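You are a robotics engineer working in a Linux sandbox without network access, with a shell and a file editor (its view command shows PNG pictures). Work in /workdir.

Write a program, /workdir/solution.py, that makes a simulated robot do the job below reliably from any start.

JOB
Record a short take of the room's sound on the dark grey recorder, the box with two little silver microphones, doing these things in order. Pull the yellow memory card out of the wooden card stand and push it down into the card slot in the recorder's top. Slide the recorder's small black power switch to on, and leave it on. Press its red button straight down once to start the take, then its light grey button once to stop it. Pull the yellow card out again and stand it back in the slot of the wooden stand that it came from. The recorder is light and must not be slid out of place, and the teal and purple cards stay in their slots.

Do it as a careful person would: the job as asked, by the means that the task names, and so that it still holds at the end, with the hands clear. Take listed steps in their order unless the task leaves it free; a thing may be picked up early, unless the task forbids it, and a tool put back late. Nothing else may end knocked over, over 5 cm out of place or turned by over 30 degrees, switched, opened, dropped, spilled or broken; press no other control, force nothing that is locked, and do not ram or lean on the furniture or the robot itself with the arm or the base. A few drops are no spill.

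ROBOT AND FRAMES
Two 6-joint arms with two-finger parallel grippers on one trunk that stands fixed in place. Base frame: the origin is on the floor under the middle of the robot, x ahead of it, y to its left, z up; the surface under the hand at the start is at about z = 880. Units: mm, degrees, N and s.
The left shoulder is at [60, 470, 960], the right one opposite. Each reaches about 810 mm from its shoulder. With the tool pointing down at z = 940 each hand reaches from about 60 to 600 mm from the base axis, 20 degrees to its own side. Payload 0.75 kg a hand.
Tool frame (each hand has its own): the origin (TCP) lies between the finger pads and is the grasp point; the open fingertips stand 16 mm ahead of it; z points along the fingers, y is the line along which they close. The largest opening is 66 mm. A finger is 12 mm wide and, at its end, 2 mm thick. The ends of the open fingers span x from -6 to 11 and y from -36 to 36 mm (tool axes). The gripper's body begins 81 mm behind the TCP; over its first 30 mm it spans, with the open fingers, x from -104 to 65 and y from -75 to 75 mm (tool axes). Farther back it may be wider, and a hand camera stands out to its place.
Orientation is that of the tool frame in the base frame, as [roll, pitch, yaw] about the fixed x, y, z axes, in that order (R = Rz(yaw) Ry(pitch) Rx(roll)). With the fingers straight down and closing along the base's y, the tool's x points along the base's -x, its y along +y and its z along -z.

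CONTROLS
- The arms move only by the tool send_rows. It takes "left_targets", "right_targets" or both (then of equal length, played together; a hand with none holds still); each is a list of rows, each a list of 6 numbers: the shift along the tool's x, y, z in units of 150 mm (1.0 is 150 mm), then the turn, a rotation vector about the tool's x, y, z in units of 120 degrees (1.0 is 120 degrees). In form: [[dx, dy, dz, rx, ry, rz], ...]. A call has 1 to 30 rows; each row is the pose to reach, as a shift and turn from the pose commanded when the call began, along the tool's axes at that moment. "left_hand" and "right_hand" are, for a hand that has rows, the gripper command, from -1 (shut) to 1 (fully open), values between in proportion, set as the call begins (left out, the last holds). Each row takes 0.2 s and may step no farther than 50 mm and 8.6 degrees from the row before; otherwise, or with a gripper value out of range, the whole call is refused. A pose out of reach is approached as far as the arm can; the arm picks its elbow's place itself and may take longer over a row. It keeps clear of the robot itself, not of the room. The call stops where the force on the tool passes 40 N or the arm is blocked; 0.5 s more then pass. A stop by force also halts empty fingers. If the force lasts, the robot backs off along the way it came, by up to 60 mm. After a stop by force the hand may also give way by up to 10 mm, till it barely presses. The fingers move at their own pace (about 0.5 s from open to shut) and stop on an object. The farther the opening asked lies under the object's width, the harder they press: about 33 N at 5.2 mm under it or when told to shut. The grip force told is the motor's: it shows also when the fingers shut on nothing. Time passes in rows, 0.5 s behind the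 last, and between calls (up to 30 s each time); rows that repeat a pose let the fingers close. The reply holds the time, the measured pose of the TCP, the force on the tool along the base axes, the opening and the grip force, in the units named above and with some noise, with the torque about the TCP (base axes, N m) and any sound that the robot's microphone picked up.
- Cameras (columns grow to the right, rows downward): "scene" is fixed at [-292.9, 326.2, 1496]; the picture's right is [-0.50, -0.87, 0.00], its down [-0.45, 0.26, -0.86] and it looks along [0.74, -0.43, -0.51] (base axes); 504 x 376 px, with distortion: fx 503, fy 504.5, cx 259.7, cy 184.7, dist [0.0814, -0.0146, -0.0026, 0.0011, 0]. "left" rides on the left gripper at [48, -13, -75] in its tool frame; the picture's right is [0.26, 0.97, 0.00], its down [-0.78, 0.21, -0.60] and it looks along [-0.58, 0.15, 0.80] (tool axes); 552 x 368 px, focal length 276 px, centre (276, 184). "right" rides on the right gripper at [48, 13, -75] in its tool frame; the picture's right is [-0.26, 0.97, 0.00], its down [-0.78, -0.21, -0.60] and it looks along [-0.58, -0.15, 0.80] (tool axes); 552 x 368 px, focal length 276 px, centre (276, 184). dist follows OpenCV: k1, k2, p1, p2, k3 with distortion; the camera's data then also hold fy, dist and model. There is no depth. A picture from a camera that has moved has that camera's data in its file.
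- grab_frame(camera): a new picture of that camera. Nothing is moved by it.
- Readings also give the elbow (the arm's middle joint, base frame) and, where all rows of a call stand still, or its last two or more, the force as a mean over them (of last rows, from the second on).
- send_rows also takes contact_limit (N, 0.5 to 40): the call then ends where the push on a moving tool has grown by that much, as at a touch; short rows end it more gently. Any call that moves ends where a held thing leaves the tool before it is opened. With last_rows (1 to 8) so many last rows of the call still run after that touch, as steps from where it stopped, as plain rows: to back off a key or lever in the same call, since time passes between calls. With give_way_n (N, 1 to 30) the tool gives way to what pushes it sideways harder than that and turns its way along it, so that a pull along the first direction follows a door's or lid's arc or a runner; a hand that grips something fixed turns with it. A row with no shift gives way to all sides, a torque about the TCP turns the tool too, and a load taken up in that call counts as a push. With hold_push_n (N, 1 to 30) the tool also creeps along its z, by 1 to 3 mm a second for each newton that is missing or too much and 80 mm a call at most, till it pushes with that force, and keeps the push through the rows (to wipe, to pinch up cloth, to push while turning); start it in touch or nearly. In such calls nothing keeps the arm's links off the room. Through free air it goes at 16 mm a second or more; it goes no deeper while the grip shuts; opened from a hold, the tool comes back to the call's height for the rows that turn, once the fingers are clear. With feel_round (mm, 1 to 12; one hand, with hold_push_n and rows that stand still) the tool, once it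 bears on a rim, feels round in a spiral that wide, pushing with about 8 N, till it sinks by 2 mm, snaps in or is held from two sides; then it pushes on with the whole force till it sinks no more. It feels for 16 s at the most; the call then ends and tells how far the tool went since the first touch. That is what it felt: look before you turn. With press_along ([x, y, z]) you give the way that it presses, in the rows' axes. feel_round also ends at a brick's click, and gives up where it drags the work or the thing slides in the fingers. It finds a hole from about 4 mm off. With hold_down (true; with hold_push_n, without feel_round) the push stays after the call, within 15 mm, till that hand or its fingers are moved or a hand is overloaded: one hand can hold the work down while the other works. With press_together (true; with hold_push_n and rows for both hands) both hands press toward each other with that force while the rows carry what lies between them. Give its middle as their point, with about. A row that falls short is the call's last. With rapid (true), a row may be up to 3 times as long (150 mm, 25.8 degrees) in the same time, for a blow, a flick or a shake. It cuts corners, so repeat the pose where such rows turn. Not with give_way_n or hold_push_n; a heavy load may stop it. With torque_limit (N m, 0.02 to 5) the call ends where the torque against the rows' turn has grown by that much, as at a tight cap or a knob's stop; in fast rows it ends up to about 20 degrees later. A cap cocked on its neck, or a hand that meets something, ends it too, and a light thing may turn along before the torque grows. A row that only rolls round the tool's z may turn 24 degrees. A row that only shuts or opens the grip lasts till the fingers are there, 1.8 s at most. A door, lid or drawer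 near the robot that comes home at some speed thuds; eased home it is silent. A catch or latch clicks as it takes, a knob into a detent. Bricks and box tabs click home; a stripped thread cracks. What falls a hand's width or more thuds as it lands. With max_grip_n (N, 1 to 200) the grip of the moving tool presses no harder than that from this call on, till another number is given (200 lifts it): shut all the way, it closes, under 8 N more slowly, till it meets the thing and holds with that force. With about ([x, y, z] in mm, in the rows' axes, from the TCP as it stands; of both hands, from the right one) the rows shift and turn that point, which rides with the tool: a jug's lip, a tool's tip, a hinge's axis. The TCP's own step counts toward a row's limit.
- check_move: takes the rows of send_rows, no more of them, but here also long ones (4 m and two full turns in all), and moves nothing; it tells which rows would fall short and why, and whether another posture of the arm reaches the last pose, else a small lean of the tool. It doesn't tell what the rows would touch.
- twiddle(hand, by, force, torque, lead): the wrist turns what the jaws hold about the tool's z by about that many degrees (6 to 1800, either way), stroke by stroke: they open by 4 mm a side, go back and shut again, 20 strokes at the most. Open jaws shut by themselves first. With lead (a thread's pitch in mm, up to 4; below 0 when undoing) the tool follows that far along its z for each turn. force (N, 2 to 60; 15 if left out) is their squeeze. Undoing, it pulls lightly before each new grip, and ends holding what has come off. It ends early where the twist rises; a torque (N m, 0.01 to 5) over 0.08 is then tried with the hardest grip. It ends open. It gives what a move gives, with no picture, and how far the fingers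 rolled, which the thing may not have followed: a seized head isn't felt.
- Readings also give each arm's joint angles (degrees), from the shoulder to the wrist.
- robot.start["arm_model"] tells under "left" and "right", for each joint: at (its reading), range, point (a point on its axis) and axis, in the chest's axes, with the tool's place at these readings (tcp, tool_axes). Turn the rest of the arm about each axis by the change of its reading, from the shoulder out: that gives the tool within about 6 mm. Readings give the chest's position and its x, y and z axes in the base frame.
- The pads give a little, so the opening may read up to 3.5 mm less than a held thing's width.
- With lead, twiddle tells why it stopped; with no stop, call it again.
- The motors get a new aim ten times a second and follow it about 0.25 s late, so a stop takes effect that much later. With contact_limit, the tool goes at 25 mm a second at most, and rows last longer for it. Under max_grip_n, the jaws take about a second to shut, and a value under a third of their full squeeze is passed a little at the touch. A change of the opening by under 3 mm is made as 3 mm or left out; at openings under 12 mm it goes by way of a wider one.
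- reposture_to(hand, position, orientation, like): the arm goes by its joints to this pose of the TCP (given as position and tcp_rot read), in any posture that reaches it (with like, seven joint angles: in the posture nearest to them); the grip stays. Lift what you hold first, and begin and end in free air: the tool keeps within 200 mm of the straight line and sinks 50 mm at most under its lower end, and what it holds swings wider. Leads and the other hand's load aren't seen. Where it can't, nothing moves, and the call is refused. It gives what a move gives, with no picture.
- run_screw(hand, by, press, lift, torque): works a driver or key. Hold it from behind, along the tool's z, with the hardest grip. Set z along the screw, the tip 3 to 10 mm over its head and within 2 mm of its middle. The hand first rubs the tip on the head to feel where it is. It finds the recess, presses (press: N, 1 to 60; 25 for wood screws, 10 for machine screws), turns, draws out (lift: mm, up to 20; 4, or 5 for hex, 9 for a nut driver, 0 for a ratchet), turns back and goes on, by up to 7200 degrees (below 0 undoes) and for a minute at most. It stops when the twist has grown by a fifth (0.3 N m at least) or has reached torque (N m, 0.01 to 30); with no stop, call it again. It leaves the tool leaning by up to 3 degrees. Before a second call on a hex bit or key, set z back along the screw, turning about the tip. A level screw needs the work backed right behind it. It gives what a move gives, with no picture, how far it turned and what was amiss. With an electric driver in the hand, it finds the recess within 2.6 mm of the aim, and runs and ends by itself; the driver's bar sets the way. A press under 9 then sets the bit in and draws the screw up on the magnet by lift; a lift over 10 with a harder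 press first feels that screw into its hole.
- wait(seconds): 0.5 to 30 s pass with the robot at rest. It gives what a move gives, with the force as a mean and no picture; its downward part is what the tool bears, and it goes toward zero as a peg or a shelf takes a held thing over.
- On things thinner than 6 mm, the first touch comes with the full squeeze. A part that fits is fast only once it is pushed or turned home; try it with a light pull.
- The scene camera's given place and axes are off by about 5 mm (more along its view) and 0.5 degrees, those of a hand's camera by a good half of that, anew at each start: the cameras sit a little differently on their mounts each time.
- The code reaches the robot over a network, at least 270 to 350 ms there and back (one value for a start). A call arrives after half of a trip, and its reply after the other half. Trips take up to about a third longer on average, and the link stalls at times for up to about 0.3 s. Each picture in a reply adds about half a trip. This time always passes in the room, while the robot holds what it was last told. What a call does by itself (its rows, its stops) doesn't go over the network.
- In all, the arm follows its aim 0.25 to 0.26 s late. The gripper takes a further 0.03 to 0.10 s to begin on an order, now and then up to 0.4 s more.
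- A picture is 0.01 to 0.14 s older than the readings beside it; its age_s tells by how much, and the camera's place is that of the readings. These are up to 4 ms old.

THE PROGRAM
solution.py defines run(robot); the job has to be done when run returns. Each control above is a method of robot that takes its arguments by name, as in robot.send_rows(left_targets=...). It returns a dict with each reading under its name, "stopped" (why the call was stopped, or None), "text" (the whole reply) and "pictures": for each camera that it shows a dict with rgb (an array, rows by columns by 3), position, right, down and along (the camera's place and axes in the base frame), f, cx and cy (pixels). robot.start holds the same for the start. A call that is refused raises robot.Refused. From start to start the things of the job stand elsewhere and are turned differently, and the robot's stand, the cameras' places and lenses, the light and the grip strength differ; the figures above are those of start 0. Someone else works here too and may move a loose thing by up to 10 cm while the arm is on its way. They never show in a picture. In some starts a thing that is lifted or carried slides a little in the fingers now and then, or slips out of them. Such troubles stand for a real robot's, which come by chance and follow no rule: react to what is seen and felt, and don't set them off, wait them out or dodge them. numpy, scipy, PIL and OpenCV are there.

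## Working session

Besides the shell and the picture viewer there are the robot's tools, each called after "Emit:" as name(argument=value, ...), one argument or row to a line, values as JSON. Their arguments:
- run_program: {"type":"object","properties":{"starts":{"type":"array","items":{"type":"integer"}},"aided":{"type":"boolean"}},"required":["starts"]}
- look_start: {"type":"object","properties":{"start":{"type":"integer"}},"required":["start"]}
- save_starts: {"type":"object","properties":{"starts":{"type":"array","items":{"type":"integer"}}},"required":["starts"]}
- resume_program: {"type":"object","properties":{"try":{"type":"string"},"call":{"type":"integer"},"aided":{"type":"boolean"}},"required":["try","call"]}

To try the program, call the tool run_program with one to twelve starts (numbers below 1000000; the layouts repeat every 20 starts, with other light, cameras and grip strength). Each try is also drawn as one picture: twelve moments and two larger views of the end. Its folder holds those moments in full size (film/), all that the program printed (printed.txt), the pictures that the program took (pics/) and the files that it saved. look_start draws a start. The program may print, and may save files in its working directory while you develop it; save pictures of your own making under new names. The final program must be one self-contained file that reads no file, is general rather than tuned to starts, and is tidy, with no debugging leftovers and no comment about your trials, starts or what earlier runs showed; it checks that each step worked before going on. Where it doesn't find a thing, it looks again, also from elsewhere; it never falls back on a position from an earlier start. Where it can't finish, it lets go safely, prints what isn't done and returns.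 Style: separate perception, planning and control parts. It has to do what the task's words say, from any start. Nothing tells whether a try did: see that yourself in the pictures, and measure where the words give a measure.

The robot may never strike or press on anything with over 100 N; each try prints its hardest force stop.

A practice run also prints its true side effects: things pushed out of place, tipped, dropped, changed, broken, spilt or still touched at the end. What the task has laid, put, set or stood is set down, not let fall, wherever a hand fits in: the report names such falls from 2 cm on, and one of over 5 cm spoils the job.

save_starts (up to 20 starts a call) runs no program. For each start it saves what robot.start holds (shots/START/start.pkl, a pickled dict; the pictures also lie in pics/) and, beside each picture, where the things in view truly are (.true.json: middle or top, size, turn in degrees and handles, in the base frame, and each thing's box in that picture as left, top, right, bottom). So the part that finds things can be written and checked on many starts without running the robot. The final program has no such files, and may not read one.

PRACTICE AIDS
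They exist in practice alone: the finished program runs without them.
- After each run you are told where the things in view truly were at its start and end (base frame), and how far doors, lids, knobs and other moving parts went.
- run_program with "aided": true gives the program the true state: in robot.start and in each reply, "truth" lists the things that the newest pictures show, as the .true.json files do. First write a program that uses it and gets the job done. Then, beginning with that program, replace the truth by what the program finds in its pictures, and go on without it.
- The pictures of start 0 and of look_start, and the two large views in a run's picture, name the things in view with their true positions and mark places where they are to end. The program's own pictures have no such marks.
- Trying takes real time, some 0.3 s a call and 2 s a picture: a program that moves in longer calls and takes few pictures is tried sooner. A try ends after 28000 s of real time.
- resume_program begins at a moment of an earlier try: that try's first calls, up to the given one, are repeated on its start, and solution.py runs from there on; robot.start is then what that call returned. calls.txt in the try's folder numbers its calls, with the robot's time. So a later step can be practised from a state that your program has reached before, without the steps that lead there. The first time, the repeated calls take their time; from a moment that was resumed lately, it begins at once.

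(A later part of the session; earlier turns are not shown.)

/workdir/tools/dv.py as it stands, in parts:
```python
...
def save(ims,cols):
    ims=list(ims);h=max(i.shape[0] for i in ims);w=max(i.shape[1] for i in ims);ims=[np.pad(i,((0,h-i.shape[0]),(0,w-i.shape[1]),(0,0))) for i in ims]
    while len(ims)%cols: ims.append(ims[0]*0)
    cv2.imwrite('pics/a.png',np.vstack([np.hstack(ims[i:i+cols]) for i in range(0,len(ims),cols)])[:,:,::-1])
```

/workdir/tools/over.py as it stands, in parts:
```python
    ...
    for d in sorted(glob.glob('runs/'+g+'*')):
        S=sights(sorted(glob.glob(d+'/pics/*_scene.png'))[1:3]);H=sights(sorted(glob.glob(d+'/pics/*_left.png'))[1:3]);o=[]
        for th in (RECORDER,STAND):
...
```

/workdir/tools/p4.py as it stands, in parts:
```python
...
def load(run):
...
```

Emit:
run_program(
  starts=[3016,3007,3011,3017,3002,3019,3015,3018,3004,3014],
)

```text
start 3016: the program ran to its end; ended at 281 s after 216 calls; force stops 0; side effects: none; picture: runs/039_start3016/film.png
truly, at the start (base frame, mm): memory card middle [484.0, 45.0, 902.0], turned -90.0 degrees; recorder's card slot top [529.0, 125.0, 906.0], turned -90.0 degrees; recorder power switch middle [470.0, 120.0, 923.0], slid to 0.0 (shut 0.0, open 12.0); recorder's red button middle [476.0, 235.0, 920.0], slid to -0.0 (shut 0.0, open 2.0); recorder's grey button middle [476.0, 190.0, 920.0], slid to -0.0 (shut 0.0, open 2.0); card stand's left slot top [484.0, 45.0, 886.0], turned -90.0 degrees; effects channel fader middle [367.0, -539.0, 939.0], slid to -0.0 (shut 0.0, open 56.0); aux channel fader middle [365.0, -508.0, 939.0], slid to -0.0 (shut 0.0, open 56.0); main fader middle [369.0, -600.0, 939.0], slid to -0.0 (shut 0.0, open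 56.0); computer channel fader middle [364.0, -477.0, 939.0], slid to -0.0 (shut 0.0, open 56.0); keys channel fader middle [363.0, -446.0, 939.0], slid to -0.0 (shut 0.0, open 56.0); desk recorder middle [528.0, 180.0, 899.0], turned -90.0 degrees; guitar channel fader middle [361.0, -415.0, 939.0], slid to -0.0 (shut 0.0, open 56.0); effects pan knob middle [460.0, -535.0, 951.0], turned to 135.0 degrees (shut 0.0, open 270.0); aux pan knob middle [458.0, -504.0, 951.0], turned to 135.0 degrees (shut 0.0, open 270.0); computer pan knob middle [457.0, -473.0, 951.0], turned to 135.0 degrees (shut 0.0, open 270.0)
truly, at the end (base frame, mm): memory card middle [484.0, 45.0, 902.0], turned -88.0 degrees; recorder's card slot top [531.0, 125.0, 906.0], turned -90.0 degrees; recorder power switch middle [484.0, 119.0, 923.0], slid to 12.0 (shut 0.0, open 12.0); recorder's red button middle [477.0, 234.0, 920.0], slid to -0.0 (shut 0.0, open 2.0); recorder's grey button middle [477.0, 189.0, 920.0], slid to -0.0 (shut 0.0, open 2.0); card stand's left slot top [484.0, 45.0, 886.0], turned -90.0 degrees; effects channel fader middle [367.0, -539.0, 939.0], slid to -0.0 (shut 0.0, open 56.0); aux channel fader middle [365.0, -508.0, 939.0], slid to -0.0 (shut 0.0, open 56.0); main fader middle [369.0, -600.0, 939.0], slid to -0.0 (shut 0.0, open 56.0); computer channel fader middle [364.0, -477.0, 939.0], slid to -0.0 (shut 0.0, open 56.0); keys channel fader middle [363.0, -446.0, 939.0], slid to -0.0 (shut 0.0, open 56.0); desk recorder middle [529.0, 180.0, 899.0], turned -90.0 degrees; guitar channel fader middle [361.0, -415.0, 939.0], slid to -0.0 (shut 0.0, open 56.0); effects pan knob middle [460.0, -535.0, 951.0], turned to 135.0 degrees (shut 0.0, open 270.0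); aux pan knob middle [458.0, -504.0, 951.0], turned to 135.0 degrees (shut 0.0, open 270.0); computer pan knob middle [457.0, -473.0, 951.0], turned to 135.0 degrees (shut 0.0, open 270.0)
truly, parts that move: recorder power switch slides from 0 (shut) to 12 (open) mm: 0 at the start, 0 to 12 on the way, 12 at the end; recorder's red button slides from 0 (shut) to 2 (open) mm: -0 at the start, -0 to 2 on the way, -0 at the end; recorder's grey button slides from 0 (shut) to 2 (open) mm: -0 at the start, -0 to 2 on the way, -0 at the end; effects channel fader slides from 0 (shut) to 56 (open) mm: -0 at the start, -0 to -0 on the way, -0 at the end; aux channel fader slides from 0 (shut) to 56 (open) mm: -0 at the start, -0 to -0 on the way, -0 at the end; main fader slides from 0 (shut) to 56 (open) mm: -0 at the start, -0 to -0 on the way, -0 at the end; computer channel fader slides from 0 (shut) to 56 (open) mm: -0 at the start, -0 to -0 on the way, -0 at the end; keys channel fader slides from 0 (shut) to 56 (open) mm: -0 at the start, -0 to -0 on the way, -0 at the end
The take is recorded and the yellow card is back in the stand.

start 3007: the program ran to its end; ended at 274 s after 213 calls; force stops 0; side effects: none; picture: runs/039_start3007/film.png
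truly, at the start (base frame, mm): memory card middle [543.0, 45.0, 902.0], turned -90.0 degrees; recorder's card slot top [588.0, 125.0, 906.0], turned -90.0 degrees; recorder power switch middle [529.0, 120.0, 923.0], slid to 0.0 (shut 0.0, open 12.0); recorder's red button middle [535.0, 235.0, 920.0], slid to -0.0 (shut 0.0, open 2.0); recorder's grey button middle [535.0, 190.0, 920.0], slid to -0.0 (shut 0.0, open 2.0); card stand's left slot top [543.0, 45.0, 886.0], turned -90.0 degrees; effects channel fader middle [367.0, -539.0, 939.0], slid to -0.0 (shut 0.0, open 56.0); aux channel fader middle [365.0, -508.0, 939.0], slid to -0.0 (shut 0.0, open 56.0); main fader middle [369.0, -600.0, 939.0], slid to -0.0 (shut 0.0, open 56.0); computer channel fader middle [364.0, -477.0, 939.0], slid to -0.0 (shut 0.0, open 56.0); headphones middle [490.0, 520.0, 917.0], turned -70.0 degrees; keys channel fader middle [363.0, -446.0, 939.0], slid to -0.0 (shut 0.0, open 56.0); guitar channel fader middle [361.0, -415.0, 939.0], slid to -0.0 (shut 0.0, open 56.0); effects pan knob middle [460.0, -535.0, 951.0], turned to 135.0 degrees (shut 0.0, open 270.0); aux pan knob middle [458.0, -504.0, 951.0], turned to 135.0 degrees (shut 0.0, open 270.0); computer pan knob middle [457.0, -473.0, 951.0], turned to 135.0 degrees (shut 0.0, open 270.0)
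truly, at the end (base frame, mm): memory card middle [543.0, 43.0, 902.0], turned -89.0 degrees; recorder's card slot top [589.0, 125.0, 906.0], turned -90.0 degrees; recorder power switch middle [542.0, 120.0, 923.0], slid to 11.9 (shut 0.0, open 12.0); recorder's red button middle [535.0, 235.0, 920.0], slid to -0.0 (shut 0.0, open 2.0); recorder's grey button middle [536.0, 190.0, 920.0], slid to -0.0 (shut 0.0, open 2.0); card stand's left slot top [542.0, 44.0, 886.0], turned -89.0 degrees; effects channel fader middle [367.0, -539.0, 939.0], slid to -0.0 (shut 0.0, open 56.0); aux channel fader middle [365.0, -508.0, 939.0], slid to -0.0 (shut 0.0, open 56.0); main fader middle [369.0, -600.0, 939.0], slid to -0.0 (shut 0.0, open 56.0); computer channel fader middle [364.0, -477.0, 939.0], slid to -0.0 (shut 0.0, open 56.0); headphones middle [490.0, 520.0, 917.0], turned -70.0 degrees; keys channel fader middle [363.0, -446.0, 939.0], slid to -0.0 (shut 0.0, open 56.0); guitar channel fader middle [361.0, -415.0, 939.0], slid to -0.0 (shut 0.0, open 56.0); effects pan knob middle [460.0, -535.0, 951.0], turned to 135.0 degrees (shut 0.0, open 270.0); aux pan knob middle [458.0, -504.0, 951.0], turned to 135.0 degrees (shut 0.0, open 270.0); computer pan knob middle [457.0, -473.0, 951.0], turned to 135.0 degrees (shut 0.0, open 270.0)
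truly, parts that move: recorder power switch slides from 0 (shut) to 12 (open) mm: 0 at the start, 0 to 12 on the way, 11.9 at the end; recorder's red button slides from 0 (shut) to 2 (open) mm: -0 at the start, -0 to 2 on the way, -0 at the end; recorder's grey button slides from 0 (shut) to 2 (open) mm: -0 at the start, -0 to 2 on the way, -0 at the end; effects channel fader slides from 0 (shut) to 56 (open) mm: -0 at the start, -0 to -0 on the way, -0 at the end; aux channel fader slides from 0 (shut) to 56 (open) mm: -0 at the start, -0 to -0 on the way, -0 at the end; main fader slides from 0 (shut) to 56 (open) mm: -0 at the start, -0 to -0 on the way, -0 at the end; computer channel fader slides from 0 (shut) to 56 (open) mm: -0 at the start, -0 to -0 on the way, -0 at the end; keys channel fader slides from 0 (shut) to 56 (open) mm: -0 at the start, -0 to -0 on the way, -0 at the end
The take is recorded and the yellow card is back in the stand.

start 3011: the program ran to its end; ended at 414 s after 331 calls; force stops 0; side effects: none; picture: runs/039_start3011/film.png
truly, at the start (base frame, mm): memory card middle [500.0, 45.0, 902.0], turned -90.0 degrees; recorder's card slot top [545.0, 125.0, 906.0], turned -90.0 degrees; recorder power switch middle [486.0, 120.0, 923.0], slid to 0.0 (shut 0.0, open 12.0); recorder's red button middle [492.0, 235.0, 920.0], slid to -0.0 (shut 0.0, open 2.0); recorder's grey button middle [492.0, 190.0, 920.0], slid to -0.0 (shut 0.0, open 2.0); card stand's left slot top [500.0, 45.0, 886.0], turned -90.0 degrees; lid middle [380.0, -744.0, 1058.0], turned -68.0 degrees; guitar lead middle [520.0, -459.0, 1152.0]; phones knob middle [416.0, -596.0, 960.0], turned to 60.0 degrees (shut 0.0, open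 270.0); effects send knob middle [390.0, -534.0, 957.0], turned to 135.0 degrees (shut 0.0, open 270.0); effects bass knob middle [421.0, -532.0, 961.0], turned to 135.0 degrees (shut 0.0, open 270.0); mixer power switch middle [456.0, -598.0, 964.0], slid to -0.0 (shut 0.0, open 12.0); phantom power switch middle [454.0, -566.0, 964.0], slid to -0.0 (shut 0.0, open 12.0); effects treble knob middle [452.0, -531.0, 966.0], turned to 135.0 degrees (shut 0.0, open 270.0); effects pan knob middle [360.0, -535.0, 951.0], turned to 135.0 degrees (shut 0.0, open 270.0); aux send knob middle [389.0, -503.0, 957.0], turned to 135.0 degrees (shut 0.0, open 270.0)
truly, at the end (base frame, mm): memory card middle [498.0, 44.0, 902.0], turned -90.0 degrees; recorder's card slot top [545.0, 126.0, 906.0], turned -90.0 degrees; recorder power switch middle [498.0, 121.0, 923.0], slid to 11.8 (shut 0.0, open 12.0); recorder's red button middle [492.0, 236.0, 920.0], slid to -0.0 (shut 0.0, open 2.0); recorder's grey button middle [492.0, 191.0, 920.0], slid to -0.0 (shut 0.0, open 2.0); card stand's left slot top [499.0, 44.0, 886.0], turned -90.0 degrees; lid middle [380.0, -744.0, 1058.0], turned -68.0 degrees; guitar lead middle [520.0, -459.0, 1152.0]; phones knob middle [416.0, -596.0, 960.0], turned to 60.0 degrees (shut 0.0, open 270.0); effects send knob middle [390.0, -534.0, 957.0], turned to 135.0 degrees (shut 0.0, open 270.0); effects bass knob middle [421.0, -532.0, 961.0], turned to 135.0 degrees (shut 0.0, open 270.0); mixer power switch middle [456.0, -598.0, 964.0], slid to -0.0 (shut 0.0, open 12.0); phantom power switch middle [454.0, -566.0, 964.0], slid to -0.0 (shut 0.0, open 12.0); effects treble knob middle [452.0, -531.0, 966.0], turned to 135.0 degrees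 (shut 0.0, open 270.0); effects pan knob middle [360.0, -535.0, 951.0], turned to 135.0 degrees (shut 0.0, open 270.0); aux send knob middle [389.0, -503.0, 957.0], turned to 135.0 degrees (shut 0.0, open 270.0)
truly, parts that move: recorder power switch slides from 0 (shut) to 12 (open) mm: 0 at the start, 0 to 12 on the way, 11.8 at the end; recorder's red button slides from 0 (shut) to 2 (open) mm: -0 at the start, -0 to 2 on the way, -0 at the end; recorder's grey button slides from 0 (shut) to 2 (open) mm: -0 at the start, -0 to 2 on the way, -0 at the end; phones knob turns from 0 (shut) to 270 (open) degrees: 60 at the start, 60 to 60 on the way, 60 at the end; effects send knob turns from 0 (shut) to 270 (open) degrees: 135 at the start, 135 to 135 on the way, 135 at the end; effects bass knob turns from 0 (shut) to 270 (open) degrees: 135 at the start, 135 to 135 on the way, 135 at the end; mixer power switch slides from 0 (shut) to 12 (open) mm: -0 at the start, -0 to -0 on the way, -0 at the end; phantom power switch slides from 0 (shut) to 12 (open) mm: -0 at the start, -0 to -0 on the way, -0 at the end
Trying again: the card doesn't slip into the recorder's slot.
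Trying again: the card doesn't slip into the recorder's slot.
The take is recorded and the yellow card is back in the stand.

start 3017: the program ran to its end; ended at 412 s after 318 calls; force stops 0; side effects: none; picture: runs/039_start3017/film.png
truly, at the start (base frame, mm): memory card middle [526.0, 45.0, 902.0], turned -90.0 degrees; recorder's card slot top [571.0, 125.0, 906.0], turned -90.0 degrees; recorder power switch middle [512.0, 120.0, 923.0], slid to 0.0 (shut 0.0, open 12.0); recorder's red button middle [518.0, 235.0, 920.0], slid to -0.0 (shut 0.0, open 2.0); recorder's grey button middle [518.0, 190.0, 920.0], slid to -0.0 (shut 0.0, open 2.0); card stand's left slot top [526.0, 45.0, 886.0], turned -90.0 degrees; lid middle [430.0, -744.0, 1058.0], turned -68.0 degrees; effects pan knob middle [410.0, -535.0, 951.0], turned to 135.0 degrees (shut 0.0, open 270.0); phones knob middle [466.0, -596.0, 960.0], turned to 60.0 degrees (shut 0.0, open 270.0); effects send knob middle [440.0, -534.0, 957.0], turned to 135.0 degrees (shut 0.0, open 270.0); effects bass knob middle [471.0, -532.0, 961.0], turned to 135.0 degrees (shut 0.0, open 270.0); aux pan knob middle [408.0, -504.0, 951.0], turned to 135.0 degrees (shut 0.0, open 270.0); aux send knob middle [439.0, -503.0, 957.0], turned to 135.0 degrees (shut 0.0, open 270.0); mixer power switch middle [506.0, -598.0, 964.0], slid to -0.0 (shut 0.0, open 12.0); phantom power switch middle [504.0, -566.0, 964.0], slid to -0.0 (shut 0.0, open 12.0); guitar lead middle [570.0, -459.0, 1152.0]
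truly, at the end (base frame, mm): memory card middle [524.0, 44.0, 902.0], turned -87.0 degrees; recorder's card slot top [572.0, 125.0, 906.0], turned -90.0 degrees; recorder power switch middle [525.0, 120.0, 923.0], slid to 11.9 (shut 0.0, open 12.0); recorder's red button middle [518.0, 235.0, 920.0], slid to -0.0 (shut 0.0, open 2.0); recorder's grey button middle [519.0, 190.0, 920.0], slid to -0.0 (shut 0.0, open 2.0); card stand's left slot top [524.0, 44.0, 886.0], turned -89.0 degrees; lid middle [430.0, -744.0, 1058.0], turned -68.0 degrees; effects pan knob middle [410.0, -535.0, 951.0], turned to 135.0 degrees (shut 0.0, open 270.0); phones knob middle [466.0, -596.0, 960.0], turned to 60.0 degrees (shut 0.0, open 270.0); effects send knob middle [440.0, -534.0, 957.0], turned to 135.0 degrees (shut 0.0, open 270.0); effects bass knob middle [471.0, -532.0, 961.0], turned to 135.0 degrees (shut 0.0, open 270.0); aux pan knob middle [408.0, -504.0, 951.0], turned to 135.0 degrees (shut 0.0, open 270.0); aux send knob middle [439.0, -503.0, 957.0], turned to 135.0 degrees (shut 0.0, open 270.0); mixer power switch middle [506.0, -598.0, 964.0], slid to -0.0 (shut 0.0, open 12.0); phantom power switch middle [504.0, -566.0, 964.0], slid to -0.0 (shut 0.0, open 12.0); guitar lead middle [570.0, -459.0, 1152.0]
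truly, parts that move: recorder power switch slides from 0 (shut) to 12 (open) mm: 0 at the start, 0 to 12 on the way, 11.9 at the end; recorder's red button slides from 0 (shut) to 2 (open) mm: -0 at the start, -0 to 2 on the way, -0 at the end; recorder's grey button slides from 0 (shut) to 2 (open) mm: -0 at the start, -0 to 2 on the way, -0 at the end; effects pan knob turns from 0 (shut) to 270 (open) degrees: 135 at the start, 135 to 135 on the way, 135 at the end; phones knob turns from 0 (shut) to 270 (open) degrees: 60 at the start, 60 to 60 on the way, 60 at the end; effects send knob turns from 0 (shut) to 270 (open) degrees: 135 at the start, 135 to 135 on the way, 135 at the end; effects bass knob turns from 0 (shut) to 270 (open) degrees: 135 at the start, 135 to 135 on the way, 135 at the end; aux pan knob turns from 0 (shut) to 270 (open) degrees: 135 at the start, 135 to 135 on the way, 135 at the end
Trying again: the fingers didn't get round the card.
Trying again: the card doesn't slip into the card stand's slot.
The take is recorded and the yellow card is back in the stand.

start 3002: the program ran to its end; ended at 276 s after 230 calls; force stops 0; side effects: none; picture: runs/039_start3002/film.png
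truly, at the start (base frame, mm): memory card middle [276.0, 45.0, 902.0], turned -90.0 degrees; recorder's card slot top [321.0, 125.0, 906.0], turned -90.0 degrees; recorder power switch middle [262.0, 120.0, 923.0], slid to 0.0 (shut 0.0, open 12.0); recorder's red button middle [268.0, 235.0, 920.0], slid to -0.0 (shut 0.0, open 2.0); recorder's grey button middle [268.0, 190.0, 920.0], slid to -0.0 (shut 0.0, open 2.0); card stand's left slot top [276.0, 45.0, 886.0], turned -90.0 degrees; lid middle [380.0, -744.0, 1058.0], turned -68.0 degrees; guitar lead middle [520.0, -459.0, 1152.0]; phones knob middle [416.0, -596.0, 960.0], turned to 60.0 degrees (shut 0.0, open 270.0); effects send knob middle [390.0, -534.0, 957.0], turned to 135.0 degrees (shut 0.0, open 270.0); effects bass knob middle [421.0, -532.0, 961.0], turned to 135.0 degrees (shut 0.0, open 270.0); mixer power switch middle [456.0, -598.0, 964.0], slid to -0.0 (shut 0.0, open 12.0); phantom power switch middle [454.0, -566.0, 964.0], slid to -0.0 (shut 0.0, open 12.0); effects treble knob middle [452.0, -531.0, 966.0], turned to 135.0 degrees (shut 0.0, open 270.0); effects pan knob middle [360.0, -535.0, 951.0], turned to 135.0 degrees (shut 0.0, open 270.0); aux send knob middle [389.0, -503.0, 957.0], turned to 135.0 degrees (shut 0.0, open 270.0)
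truly, at the end (base frame, mm): memory card middle [276.0, 46.0, 902.0], turned -90.0 degrees; recorder's card slot top [322.0, 124.0, 906.0], turned -90.0 degrees; recorder power switch middle [275.0, 119.0, 923.0], slid to 11.8 (shut 0.0, open 12.0); recorder's red button middle [269.0, 234.0, 920.0], slid to -0.0 (shut 0.0, open 2.0); recorder's grey button middle [269.0, 189.0, 920.0], slid to -0.0 (shut 0.0, open 2.0); card stand's left slot top [276.0, 45.0, 886.0], turned -90.0 degrees; lid middle [380.0, -744.0, 1058.0], turned -68.0 degrees; guitar lead middle [520.0, -459.0, 1152.0]; phones knob middle [416.0, -596.0, 960.0], turned to 60.0 degrees (shut 0.0, open 270.0); effects send knob middle [390.0, -534.0, 957.0], turned to 135.0 degrees (shut 0.0, open 270.0); effects bass knob middle [421.0, -532.0, 961.0], turned to 135.0 degrees (shut 0.0, open 270.0); mixer power switch middle [456.0, -598.0, 964.0], slid to -0.0 (shut 0.0, open 12.0); phantom power switch middle [454.0, -566.0, 964.0], slid to -0.0 (shut 0.0, open 12.0); effects treble knob middle [452.0, -531.0, 966.0], turned to 135.0 degrees (shut 0.0, open 270.0); effects pan knob middle [360.0, -535.0, 951.0], turned to 135.0 degrees (shut 0.0, open 270.0); aux send knob middle [389.0, -503.0, 957.0], turned to 135.0 degrees (shut 0.0, open 270.0)
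truly, parts that move: recorder power switch slides from 0 (shut) to 12 (open) mm: 0 at the start, 0 to 11.8 on the way, 11.8 at the end; recorder's red button slides from 0 (shut) to 2 (open) mm: -0 at the start, -0 to 2 on the way, -0 at the end; recorder's grey button slides from 0 (shut) to 2 (open) mm: -0 at the start, -0 to 2 on the way, -0 at the end; phones knob turns from 0 (shut) to 270 (open) degrees: 60 at the start, 60 to 60 on the way, 60 at the end; effects send knob turns from 0 (shut) to 270 (open) degrees: 135 at the start, 135 to 135 on the way, 135 at the end; effects bass knob turns from 0 (shut) to 270 (open) degrees: 135 at the start, 135 to 135 on the way, 135 at the end; mixer power switch slides from 0 (shut) to 12 (open) mm: -0 at the start, -0 to -0 on the way, -0 at the end; phantom power switch slides from 0 (shut) to 12 (open) mm: -0 at the start, -0 to -0 on the way, -0 at the end
The take is recorded and the yellow card is back in the stand.

start 3019: the program ran to its end; ended at 279 s after 236 calls; force stops 0; side effects: none; picture: runs/039_start3019/film.png
truly, at the start (base frame, mm): memory card middle [281.0, 45.0, 902.0], turned -90.0 degrees; recorder's card slot top [326.0, 125.0, 906.0], turned -90.0 degrees; recorder power switch middle [267.0, 120.0, 923.0], slid to 0.0 (shut 0.0, open 12.0); recorder's red button middle [273.0, 235.0, 920.0], slid to -0.0 (shut 0.0, open 2.0); recorder's grey button middle [273.0, 190.0, 920.0], slid to -0.0 (shut 0.0, open 2.0); card stand's left slot top [281.0, 45.0, 886.0], turned -90.0 degrees; lid middle [380.0, -744.0, 1058.0], turned -68.0 degrees; guitar lead middle [520.0, -459.0, 1152.0]; phones knob middle [416.0, -596.0, 960.0], turned to 60.0 degrees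 (shut 0.0, open 270.0); effects send knob middle [390.0, -534.0, 957.0], turned to 135.0 degrees (shut 0.0, open 270.0); effects bass knob middle [421.0, -532.0, 961.0], turned to 135.0 degrees (shut 0.0, open 270.0); phantom power switch middle [454.0, -566.0, 964.0], slid to -0.0 (shut 0.0, open 12.0); mixer power switch middle [456.0, -598.0, 964.0], slid to -0.0 (shut 0.0, open 12.0); effects treble knob middle [452.0, -531.0, 966.0], turned to 135.0 degrees (shut 0.0, open 270.0); effects pan knob middle [360.0, -535.0, 951.0], turned to 135.0 degrees (shut 0.0, open 270.0); aux send knob middle [389.0, -503.0, 957.0], turned to 135.0 degrees (shut 0.0, open 270.0)
truly, at the end (base frame, mm): memory card middle [281.0, 44.0, 902.0], turned -90.0 degrees; recorder's card slot top [328.0, 125.0, 906.0], turned -90.0 degrees; recorder power switch middle [281.0, 120.0, 923.0], slid to 11.9 (shut 0.0, open 12.0); recorder's red button middle [274.0, 235.0, 920.0], slid to -0.0 (shut 0.0, open 2.0); recorder's grey button middle [274.0, 190.0, 920.0], slid to -0.0 (shut 0.0, open 2.0); card stand's left slot top [281.0, 45.0, 886.0], turned -90.0 degrees; lid middle [380.0, -744.0, 1058.0], turned -68.0 degrees; guitar lead middle [520.0, -459.0, 1152.0]; phones knob middle [416.0, -596.0, 960.0], turned to 60.0 degrees (shut 0.0, open 270.0); effects send knob middle [390.0, -534.0, 957.0], turned to 135.0 degrees (shut 0.0, open 270.0); effects bass knob middle [421.0, -532.0, 961.0], turned to 135.0 degrees (shut 0.0, open 270.0); phantom power switch middle [454.0, -566.0, 964.0], slid to -0.0 (shut 0.0, open 12.0); mixer power switch middle [456.0, -598.0, 964.0], slid to -0.0 (shut 0.0, open 12.0); effects treble knob middle [452.0, -531.0, 966.0], turned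 to 135.0 degrees (shut 0.0, open 270.0); effects pan knob middle [360.0, -535.0, 951.0], turned to 135.0 degrees (shut 0.0, open 270.0); aux send knob middle [389.0, -503.0, 957.0], turned to 135.0 degrees (shut 0.0, open 270.0)
truly, parts that move: recorder power switch slides from 0 (shut) to 12 (open) mm: 0 at the start, 0 to 12 on the way, 11.9 at the end; recorder's red button slides from 0 (shut) to 2 (open) mm: -0 at the start, -0 to 2 on the way, -0 at the end; recorder's grey button slides from 0 (shut) to 2 (open) mm: -0 at the start, -0 to 2 on the way, -0 at the end; phones knob turns from 0 (shut) to 270 (open) degrees: 60 at the start, 60 to 60 on the way, 60 at the end; effects send knob turns from 0 (shut) to 270 (open) degrees: 135 at the start, 135 to 135 on the way, 135 at the end; effects bass knob turns from 0 (shut) to 270 (open) degrees: 135 at the start, 135 to 135 on the way, 135 at the end; phantom power switch slides from 0 (shut) to 12 (open) mm: -0 at the start, -0 to -0 on the way, -0 at the end; mixer power switch slides from 0 (shut) to 12 (open) mm: -0 at the start, -0 to -0 on the way, -0 at the end
The take is recorded and the yellow card is back in the stand.

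start 3015: the program ran to its end; ended at 299 s after 254 calls; force stops 0; side effects: none; picture: runs/039_start3015/film.png
truly, at the start (base frame, mm): memory card middle [487.0, 95.0, 902.0], turned -90.0 degrees; recorder's card slot top [532.0, 175.0, 906.0], turned -90.0 degrees; recorder power switch middle [473.0, 170.0, 923.0], slid to 0.0 (shut 0.0, open 12.0); recorder's red button middle [479.0, 285.0, 920.0], slid to -0.0 (shut 0.0, open 2.0); recorder's grey button middle [479.0, 240.0, 920.0], slid to -0.0 (shut 0.0, open 2.0); card stand's left slot top [487.0, 95.0, 886.0], turned -90.0 degrees; aux channel fader middle [265.0, -458.0, 939.0], slid to -0.0 (shut 0.0, open 56.0); effects channel fader middle [267.0, -489.0, 939.0], slid to -0.0 (shut 0.0, open 56.0); aux pan knob middle [358.0, -454.0, 951.0], turned to 135.0 degrees (shut 0.0, open 270.0); effects pan knob middle [360.0, -485.0, 951.0], turned to 135.0 degrees (shut 0.0, open 270.0); computer channel fader middle [264.0, -427.0, 939.0], slid to -0.0 (shut 0.0, open 56.0); computer pan knob middle [357.0, -423.0, 951.0], turned to 135.0 degrees (shut 0.0, open 270.0); aux send knob middle [389.0, -453.0, 957.0], turned to 135.0 degrees (shut 0.0, open 270.0); effects send knob middle [390.0, -484.0, 957.0], turned to 135.0 degrees (shut 0.0, open 270.0); computer send knob middle [387.0, -422.0, 957.0], turned to 135.0 degrees (shut 0.0, open 270.0); main fader middle [269.0, -550.0, 939.0], slid to -0.0 (shut 0.0, open 56.0)
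truly, at the end (base frame, mm): memory card middle [486.0, 95.0, 902.0], turned -89.0 degrees; recorder's card slot top [533.0, 174.0, 906.0], turned -90.0 degrees; recorder power switch middle [486.0, 169.0, 923.0], slid to 12.0 (shut 0.0, open 12.0); recorder's red button middle [480.0, 284.0, 920.0], slid to -0.0 (shut 0.0, open 2.0); recorder's grey button middle [480.0, 239.0, 920.0], slid to -0.0 (shut 0.0, open 2.0); card stand's left slot top [486.0, 95.0, 886.0], turned -90.0 degrees; aux channel fader middle [265.0, -458.0, 939.0], slid to -0.0 (shut 0.0, open 56.0); effects channel fader middle [267.0, -489.0, 939.0], slid to -0.0 (shut 0.0, open 56.0); aux pan knob middle [358.0, -454.0, 951.0], turned to 135.0 degrees (shut 0.0, open 270.0); effects pan knob middle [360.0, -485.0, 951.0], turned to 135.0 degrees (shut 0.0, open 270.0); computer channel fader middle [264.0, -427.0, 939.0], slid to -0.0 (shut 0.0, open 56.0); computer pan knob middle [357.0, -423.0, 951.0], turned to 135.0 degrees (shut 0.0, open 270.0); aux send knob middle [389.0, -453.0, 957.0], turned to 135.0 degrees (shut 0.0, open 270.0); effects send knob middle [390.0, -484.0, 957.0], turned to 135.0 degrees (shut 0.0, open 270.0); computer send knob middle [387.0, -422.0, 957.0], turned to 135.0 degrees (shut 0.0, open 270.0); main fader middle [269.0, -550.0, 939.0], slid to -0.0 (shut 0.0, open 56.0)
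truly, parts that move: recorder power switch slides from 0 (shut) to 12 (open) mm: 0 at the start, 0 to 12 on the way, 12 at the end; recorder's red button slides from 0 (shut) to 2 (open) mm: -0 at the start, -0 to 2 on the way, -0 at the end; recorder's grey button slides from 0 (shut) to 2 (open) mm: -0 at the start, -0 to 2 on the way, -0 at the end; aux channel fader slides from 0 (shut) to 56 (open) mm: -0 at the start, -0 to -0 on the way, -0 at the end; effects channel fader slides from 0 (shut) to 56 (open) mm: -0 at the start, -0 to -0 on the way, -0 at the end; aux pan knob turns from 0 (shut) to 270 (open) degrees: 135 at the start, 135 to 135 on the way, 135 at the end; effects pan knob turns from 0 (shut) to 270 (open) degrees: 135 at the start, 135 to 135 on the way, 135 at the end; computer channel fader slides from 0 (shut) to 56 (open) mm: -0 at the start, -0 to -0 on the way, -0 at the end
Trying again: the fingers didn't get round the card.
The take is recorded and the yellow card is back in the stand.

start 3018: the program ran to its end; ended at 319 s after 249 calls; force stops 0; side effects: none; picture: runs/039_start3018/film.png
truly, at the start (base frame, mm): memory card middle [488.0, 95.0, 902.0], turned -90.0 degrees; recorder's card slot top [533.0, 175.0, 906.0], turned -90.0 degrees; recorder's red button middle [480.0, 285.0, 920.0], slid to -0.0 (shut 0.0, open 2.0); recorder's grey button middle [480.0, 240.0, 920.0], slid to -0.0 (shut 0.0, open 2.0); card stand's left slot top [488.0, 95.0, 886.0], turned -90.0 degrees; aux channel fader middle [265.0, -458.0, 939.0], slid to -0.0 (shut 0.0, open 56.0); aux pan knob middle [358.0, -454.0, 951.0], turned to 135.0 degrees (shut 0.0, open 270.0); effects channel fader middle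 [267.0, -489.0, 939.0], slid to -0.0 (shut 0.0, open 56.0); effects pan knob middle [360.0, -485.0, 951.0], turned to 135.0 degrees (shut 0.0, open 270.0); computer pan knob middle [357.0, -423.0, 951.0], turned to 135.0 degrees (shut 0.0, open 270.0); aux send knob middle [389.0, -453.0, 957.0], turned to 135.0 degrees (shut 0.0, open 270.0); effects send knob middle [390.0, -484.0, 957.0], turned to 135.0 degrees (shut 0.0, open 270.0); computer send knob middle [387.0, -422.0, 957.0], turned to 135.0 degrees (shut 0.0, open 270.0); main fader middle [269.0, -550.0, 939.0], slid to -0.0 (shut 0.0, open 56.0); aux bass knob middle [419.0, -451.0, 961.0], turned to 135.0 degrees (shut 0.0, open 270.0); effects bass knob middle [421.0, -482.0, 961.0], turned to 135.0 degrees (shut 0.0, open 270.0)
truly, at the end (base frame, mm): memory card middle [488.0, 94.0, 902.0], turned -89.0 degrees; recorder's card slot top [536.0, 175.0, 906.0], turned -89.0 degrees; recorder power switch middle [489.0, 169.0, 923.0], slid to 12.0 (shut 0.0, open 12.0); recorder's red button middle [482.0, 284.0, 920.0], slid to -0.0 (shut 0.0, open 2.0); recorder's grey button middle [482.0, 239.0, 920.0], slid to -0.0 (shut 0.0, open 2.0); card stand's left slot top [488.0, 95.0, 886.0], turned -90.0 degrees; aux channel fader middle [265.0, -458.0, 939.0], slid to -0.0 (shut 0.0, open 56.0); effects channel fader middle [267.0, -489.0, 939.0], slid to -0.0 (shut 0.0, open 56.0); aux pan knob middle [358.0, -454.0, 951.0], turned to 135.0 degrees (shut 0.0, open 270.0); effects pan knob middle [360.0, -485.0, 951.0], turned to 135.0 degrees (shut 0.0, open 270.0); computer pan knob middle [357.0, -423.0, 951.0], turned to 135.0 degrees (shut 0.0, open 270.0); aux send knob middle [389.0, -453.0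, 957.0], turned to 135.0 degrees (shut 0.0, open 270.0); effects send knob middle [390.0, -484.0, 957.0], turned to 135.0 degrees (shut 0.0, open 270.0); computer send knob middle [387.0, -422.0, 957.0], turned to 135.0 degrees (shut 0.0, open 270.0); main fader middle [269.0, -550.0, 939.0], slid to -0.0 (shut 0.0, open 56.0); aux bass knob middle [419.0, -451.0, 961.0], turned to 135.0 degrees (shut 0.0, open 270.0)
truly, parts that move: recorder's red button slides from 0 (shut) to 2 (open) mm: -0 at the start, -0 to 2 on the way, -0 at the end; recorder's grey button slides from 0 (shut) to 2 (open) mm: -0 at the start, -0 to 2 on the way, -0 at the end; aux channel fader slides from 0 (shut) to 56 (open) mm: -0 at the start, -0 to -0 on the way, -0 at the end; aux pan knob turns from 0 (shut) to 270 (open) degrees: 135 at the start, 135 to 135 on the way, 135 at the end; effects channel fader slides from 0 (shut) to 56 (open) mm: -0 at the start, -0 to -0 on the way, -0 at the end; effects pan knob turns from 0 (shut) to 270 (open) degrees: 135 at the start, 135 to 135 on the way, 135 at the end; computer pan knob turns from 0 (shut) to 270 (open) degrees: 135 at the start, 135 to 135 on the way, 135 at the end; aux send knob turns from 0 (shut) to 270 (open) degrees: 135 at the start, 135 to 135 on the way, 135 at the end
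Trying again: the switch hasn't gone all the way to on.
The take is recorded and the yellow card is back in the stand.

start 3004: the program ran to its end; ended at 310 s after 250 calls; force stops 0; side effects: none; picture: runs/039_start3004/film.png
truly, at the start (base frame, mm): memory card middle [476.0, 45.0, 902.0], turned -90.0 degrees; recorder's card slot top [521.0, 125.0, 906.0], turned -90.0 degrees; recorder power switch middle [462.0, 120.0, 923.0], slid to 0.0 (shut 0.0, open 12.0); recorder's red button middle [468.0, 235.0, 920.0], slid to -0.0 (shut 0.0, open 2.0); recorder's grey button middle [468.0, 190.0, 920.0], slid to -0.0 (shut 0.0, open 2.0); card stand's left slot top [476.0, 45.0, 886.0], turned -90.0 degrees; effects channel fader middle [367.0, -539.0, 939.0], slid to -0.0 (shut 0.0, open 56.0); aux channel fader middle [365.0, -508.0, 939.0], slid to -0.0 (shut 0.0, open 56.0); main fader middle [369.0, -600.0, 939.0], slid to -0.0 (shut 0.0, open 56.0); computer channel fader middle [364.0, -477.0, 939.0], slid to -0.0 (shut 0.0, open 56.0); desk recorder middle [520.0, 180.0, 899.0], turned -90.0 degrees; keys channel fader middle [363.0, -446.0, 939.0], slid to -0.0 (shut 0.0, open 56.0); guitar channel fader middle [361.0, -415.0, 939.0], slid to -0.0 (shut 0.0, open 56.0); effects pan knob middle [460.0, -535.0, 951.0], turned to 135.0 degrees (shut 0.0, open 270.0); aux pan knob middle [458.0, -504.0, 951.0], turned to 135.0 degrees (shut 0.0, open 270.0); computer pan knob middle [457.0, -473.0, 951.0], turned to 135.0 degrees (shut 0.0, open 270.0)
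truly, at the end (base frame, mm): memory card middle [475.0, 45.0, 902.0], turned -89.0 degrees; recorder's card slot top [522.0, 125.0, 906.0], turned -90.0 degrees; recorder power switch middle [475.0, 120.0, 923.0], slid to 12.0 (shut 0.0, open 12.0); recorder's red button middle [469.0, 235.0, 920.0], slid to -0.0 (shut 0.0, open 2.0); recorder's grey button middle [469.0, 190.0, 920.0], slid to -0.0 (shut 0.0, open 2.0); card stand's left slot top [476.0, 45.0, 886.0], turned -90.0 degrees; effects channel fader middle [367.0, -539.0, 939.0], slid to -0.0 (shut 0.0, open 56.0); aux channel fader middle [365.0, -508.0, 939.0], slid to -0.0 (shut 0.0, open 56.0); main fader middle [369.0, -600.0, 939.0], slid to -0.0 (shut 0.0, open 56.0); computer channel fader middle [364.0, -477.0, 939.0], slid to -0.0 (shut 0.0, open 56.0); desk recorder middle [521.0, 180.0, 899.0], turned -90.0 degrees; keys channel fader middle [363.0, -446.0, 939.0], slid to -0.0 (shut 0.0, open 56.0); guitar channel fader middle [361.0, -415.0, 939.0], slid to -0.0 (shut 0.0, open 56.0); effects pan knob middle [460.0, -535.0, 951.0], turned to 135.0 degrees (shut 0.0, open 270.0); aux pan knob middle [458.0, -504.0, 951.0], turned to 135.0 degrees (shut 0.0, open 270.0); computer pan knob middle [457.0, -473.0, 951.0], turned to 135.0 degrees (shut 0.0, open 270.0)
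truly, parts that move: recorder power switch slides from 0 (shut) to 12 (open) mm: 0 at the start, 0 to 12 on the way, 12 at the end; recorder's red button slides from 0 (shut) to 2 (open) mm: -0 at the start, -0 to 2 on the way, -0 at the end; recorder's grey button slides from 0 (shut) to 2 (open) mm: -0 at the start, -0 to 2 on the way, -0 at the end; effects channel fader slides from 0 (shut) to 56 (open) mm: -0 at the start, -0 to -0 on the way, -0 at the end; aux channel fader slides from 0 (shut) to 56 (open) mm: -0 at the start, -0 to -0 on the way, -0 at the end; main fader slides from 0 (shut) to 56 (open) mm: -0 at the start, -0 to -0 on the way, -0 at the end; computer channel fader slides from 0 (shut) to 56 (open) mm: -0 at the start, -0 to -0 on the way, -0 at the end; keys channel fader slides from 0 (shut) to 56 (open) mm: -0 at the start, -0 to -0 on the way, -0 at the end
The take is recorded and the yellow card is back in the stand.

start 3014: the program ran to its end; ended at 267 s after 211 calls; force stops 0; side effects: none; picture: runs/039_start3014/film.png
truly, at the start (base frame, mm): memory card middle [370.0, 159.0, 902.0], turned -90.0 degrees; recorder's card slot top [415.0, 239.0, 906.0], turned -90.0 degrees; recorder power switch middle [356.0, 234.0, 923.0], slid to 0.0 (shut 0.0, open 12.0); recorder's red button middle [362.0, 349.0, 920.0], slid to -0.0 (shut 0.0, open 2.0); recorder's grey button middle [362.0, 304.0, 920.0], slid to -0.0 (shut 0.0, open 2.0); card stand's left slot top [370.0, 159.0, 886.0], turned -90.0 degrees; aux channel fader middle [315.0, -458.0, 939.0], slid to -0.0 (shut 0.0, open 56.0); effects channel fader middle [317.0, -489.0, 939.0], slid to -0.0 (shut 0.0, open 56.0); computer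 channel fader middle [314.0, -427.0, 939.0], slid to -0.0 (shut 0.0, open 56.0); keys channel fader middle [313.0, -396.0, 939.0], slid to -0.0 (shut 0.0, open 56.0); main fader middle [319.0, -550.0, 939.0], slid to -0.0 (shut 0.0, open 56.0); aux pan knob middle [408.0, -454.0, 951.0], turned to 135.0 degrees (shut 0.0, open 270.0); guitar channel fader middle [311.0, -365.0, 939.0], slid to -0.0 (shut 0.0, open 56.0); effects pan knob middle [410.0, -485.0, 951.0], turned to 135.0 degrees (shut 0.0, open 270.0); computer pan knob middle [407.0, -423.0, 951.0], turned to 135.0 degrees (shut 0.0, open 270.0); keys pan knob middle [406.0, -392.0, 951.0], turned to 135.0 degrees (shut 0.0, open 270.0)
truly, at the end (base frame, mm): memory card middle [371.0, 158.0, 902.0], turned -87.0 degrees; recorder's card slot top [416.0, 239.0, 906.0], turned -90.0 degrees; recorder power switch middle [369.0, 234.0, 923.0], slid to 12.0 (shut 0.0, open 12.0); recorder's red button middle [363.0, 349.0, 920.0], slid to -0.0 (shut 0.0, open 2.0); recorder's grey button middle [363.0, 304.0, 920.0], slid to -0.0 (shut 0.0, open 2.0); card stand's left slot top [371.0, 159.0, 886.0], turned -90.0 degrees; aux channel fader middle [315.0, -458.0, 939.0], slid to -0.0 (shut 0.0, open 56.0); effects channel fader middle [317.0, -489.0, 939.0], slid to -0.0 (shut 0.0, open 56.0); computer channel fader middle [314.0, -427.0, 939.0], slid to -0.0 (shut 0.0, open 56.0); keys channel fader middle [313.0, -396.0, 939.0], slid to -0.0 (shut 0.0, open 56.0); main fader middle [319.0, -550.0, 939.0], slid to -0.0 (shut 0.0, open 56.0); aux pan knob middle [408.0, -454.0, 951.0], turned to 135.0 degrees (shut 0.0, open 270.0); guitar channel fader middle [311.0, -365.0, 939.0], slid to -0.0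 (shut 0.0, open 56.0); effects pan knob middle [410.0, -485.0, 951.0], turned to 135.0 degrees (shut 0.0, open 270.0); computer pan knob middle [407.0, -423.0, 951.0], turned to 135.0 degrees (shut 0.0, open 270.0); keys pan knob middle [406.0, -392.0, 951.0], turned to 135.0 degrees (shut 0.0, open 270.0)
truly, parts that move: recorder power switch slides from 0 (shut) to 12 (open) mm: 0 at the start, 0 to 12 on the way, 12 at the end; recorder's red button slides from 0 (shut) to 2 (open) mm: -0 at the start, -0 to 2 on the way, -0 at the end; recorder's grey button slides from 0 (shut) to 2 (open) mm: -0 at the start, -0 to 2 on the way, -0 at the end; aux channel fader slides from 0 (shut) to 56 (open) mm: -0 at the start, -0 to -0 on the way, -0 at the end; effects channel fader slides from 0 (shut) to 56 (open) mm: -0 at the start, -0 to -0 on the way, -0 at the end; computer channel fader slides from 0 (shut) to 56 (open) mm: -0 at the start, -0 to -0 on the way, -0 at the end; keys channel fader slides from 0 (shut) to 56 (open) mm: -0 at the start, -0 to -0 on the way, -0 at the end; main fader slides from 0 (shut) to 56 (open) mm: -0 at the start, -0 to -0 on the way, -0 at the end
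The take is recorded and the yellow card is back in the stand.
```

```bash
cd /workdir; d=runs/039_start3016; ls $d $d/film; sed -n '1,6p;128,150p' $d/calls.txt | cut -c1-200; cat $d/pics/$(ls $d/pics | grep left.json | tail -1)
```

```text
runs/039_start3016:
calls.txt
film
film.png
pics
printed.txt
solution.py

runs/039_start3016/film:
00_0s.png
01_7s.png
02_31s.png
03_49s.png
04_71s.png
05_88s.png
06_112s.png
07_133s.png
08_168s.png
09_199s.png
10_248s.png
11_281s.png
1 0.4 s grab_frame
2 1.1 s grab_frame
3 6.4 s send_rows
4 6.8 s grab_frame
5 7.3 s grab_frame
6 14.0 s send_rows
128 171.4 s send_rows
129 171.8 s grab_frame
130 173.2 s send_rows
131 174.2 s send_rows
132 175.3 s send_rows
133 176.5 s send_rows
134 177.5 s send_rows
135 178.6 s send_rows
136 179.7 s send_rows
137 180.8 s send_rows
138 182.3 s send_rows
139 183.7 s send_rows
140 185.2 s send_rows
141 185.6 s grab_frame
142 188.3 s send_rows
143 188.7 s grab_frame
144 190.4 s send_rows
145 190.8 s grab_frame
146 192.1 s send_rows
147 193.1 s send_rows
148 194.2 s send_rows
149 195.3 s send_rows
150 196.4 s send_rows
{"position": [419.3, 35.9, 1049.2], "right": [-0.91, -0.1757, -0.3755], "down": [-0.2415, 0.9608, 0.1359], "along": [0.3369, 0.2144, -0.9168], "f": 276.3, "cx": 276.0, "cy": 184.0, "age_s": 0.022}
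```

```bash
cd /workdir; cat > tools/verify.py <<'E'
# verify.py RUNGLOB : display reads, card in recorder, stand at end (final builds)
import sys,glob,json,cv2,numpy as np
rows=[]
for d in sorted(glob.glob('runs/'+sys.argv[1]+'*')):
    fs=sorted(glob.glob(d+'/pics/*_left.png'));J=[json.load(open(f[:-4]+'.json')) for f in fs]
    A=[]
    for f,j in zip(fs,J):
        im=cv2.imread(f).astype(float)+5;b,g,r=cv2.split(cv2.GaussianBlur(im,(0,0),1))
        m=((r/b>1.9)&(r>g)&(r/g<1.6)&(r>90)).astype(np.uint8)
        n,l,st,c=cv2.connectedComponentsWithStats(cv2.morphologyEx(m,cv2.MORPH_CLOSE,np.ones((9,9))))
        k=1+st[1:,4].argmax() if n>1 else 0
        A.append((st[k,4] if k else 0,c[k]))
    I=[i for i,j in enumerate(J) if i>10 and j['along'][1]>0.3 and A[i][0]>1500]
    z=max(J[i]['position'][2] for i in I[:2]);I=[i for i in I if abs(J[i]['position'][2]-z)<12]
    I=[i for i in I if np.linalg.norm(np.subtract(J[i]['position'],J[I[0]]['position']))<20][:4]
    t=[cv2.resize(cv2.rotate(cv2.imread(fs[i])[:300,130:400],cv2.ROTATE_90_CLOCKWISE),(160,144),interpolation=cv2.INTER_AREA) for i in I]
    while len(t)<4:t.append(np.zeros((144,160,3),np.uint8))
    t.append(cv2.resize(cv2.imread(fs[-1])[:300,110:440],(160,144),interpolation=cv2.INTER_AREA))
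    e=cv2.imread(sorted(glob.glob(d+'/film/*'))[-1]);t.append(cv2.resize(e,(192,144),interpolation=cv2.INTER_AREA))
    r=np.hstack(t);r=(255*(r/255.)**.8).astype(np.uint8);cv2.putText(r,d[-4:],(2,14),0,.5,(0,255,255),2);rows.append(r)
cv2.imwrite('pics/a.png',np.vstack(rows))
E
python tools/verify.py 039
```

```text
(no output)
```

View /workdir/pics/a.png

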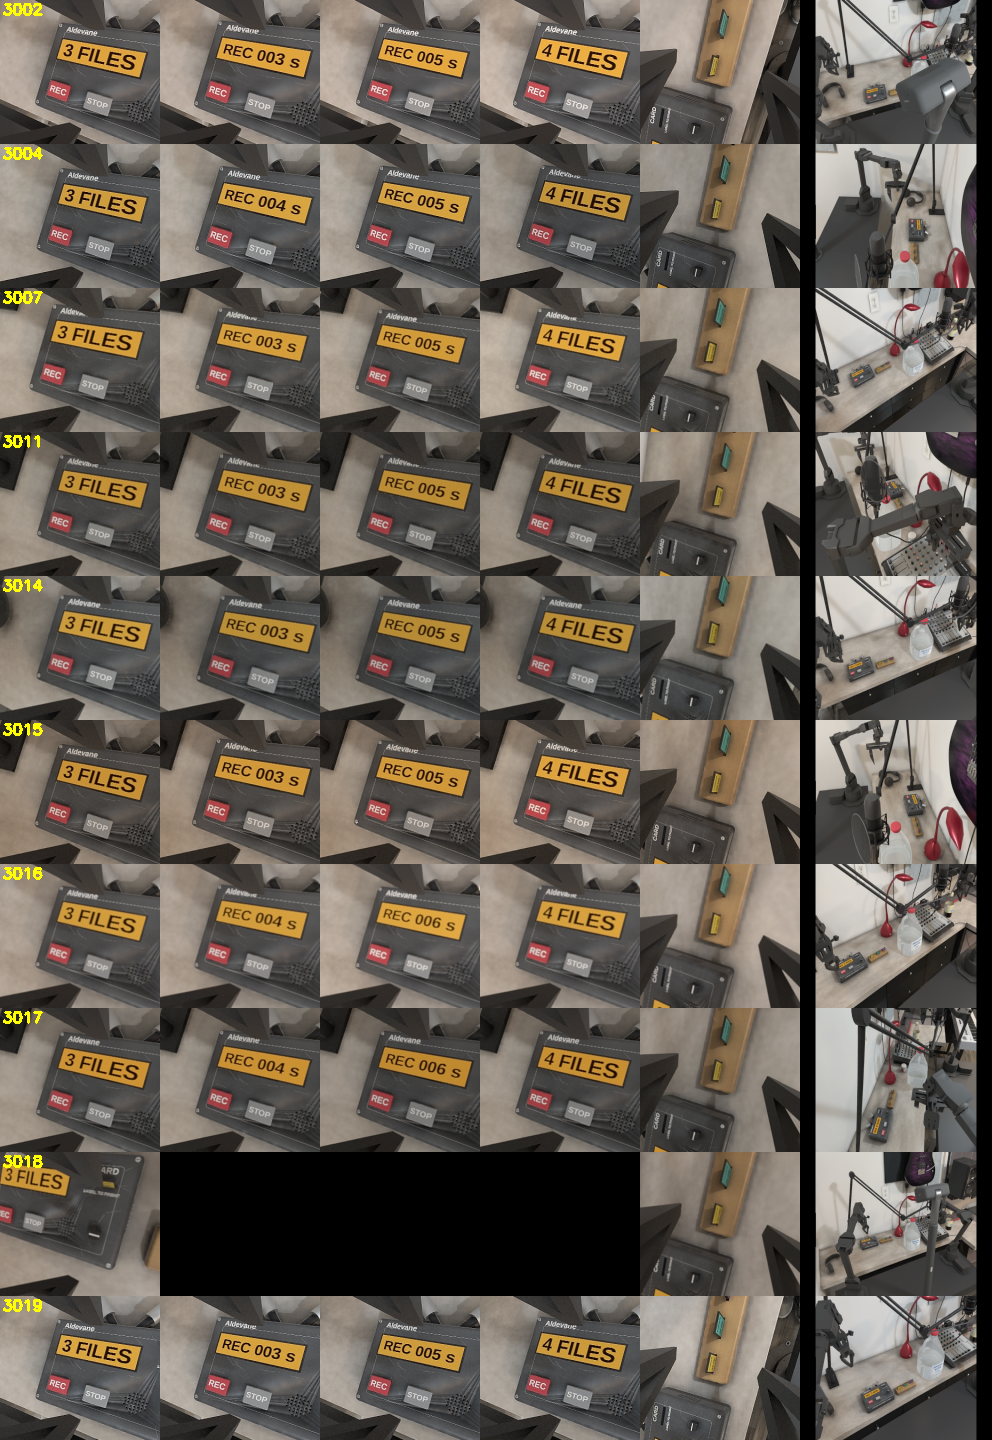

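```bash
cd /workdir; python - <<'E'
import glob,cv2,numpy as np
fs=sorted(glob.glob('runs/039_start3018/pics/*_left.png'))[-24:]
t=[]
for f in fs:
    i=cv2.resize(cv2.imread(f),(207,138),interpolation=cv2.INTER_AREA);cv2.putText(i,f[-12:-9],(2,130),0,.45,(0,255,255),1);t.append(i)
cv2.imwrite('pics/a.png',np.vstack([np.hstack(t[k:k+6]) for k in range(0,24,6)]))
E
```

```text
(no output)
```

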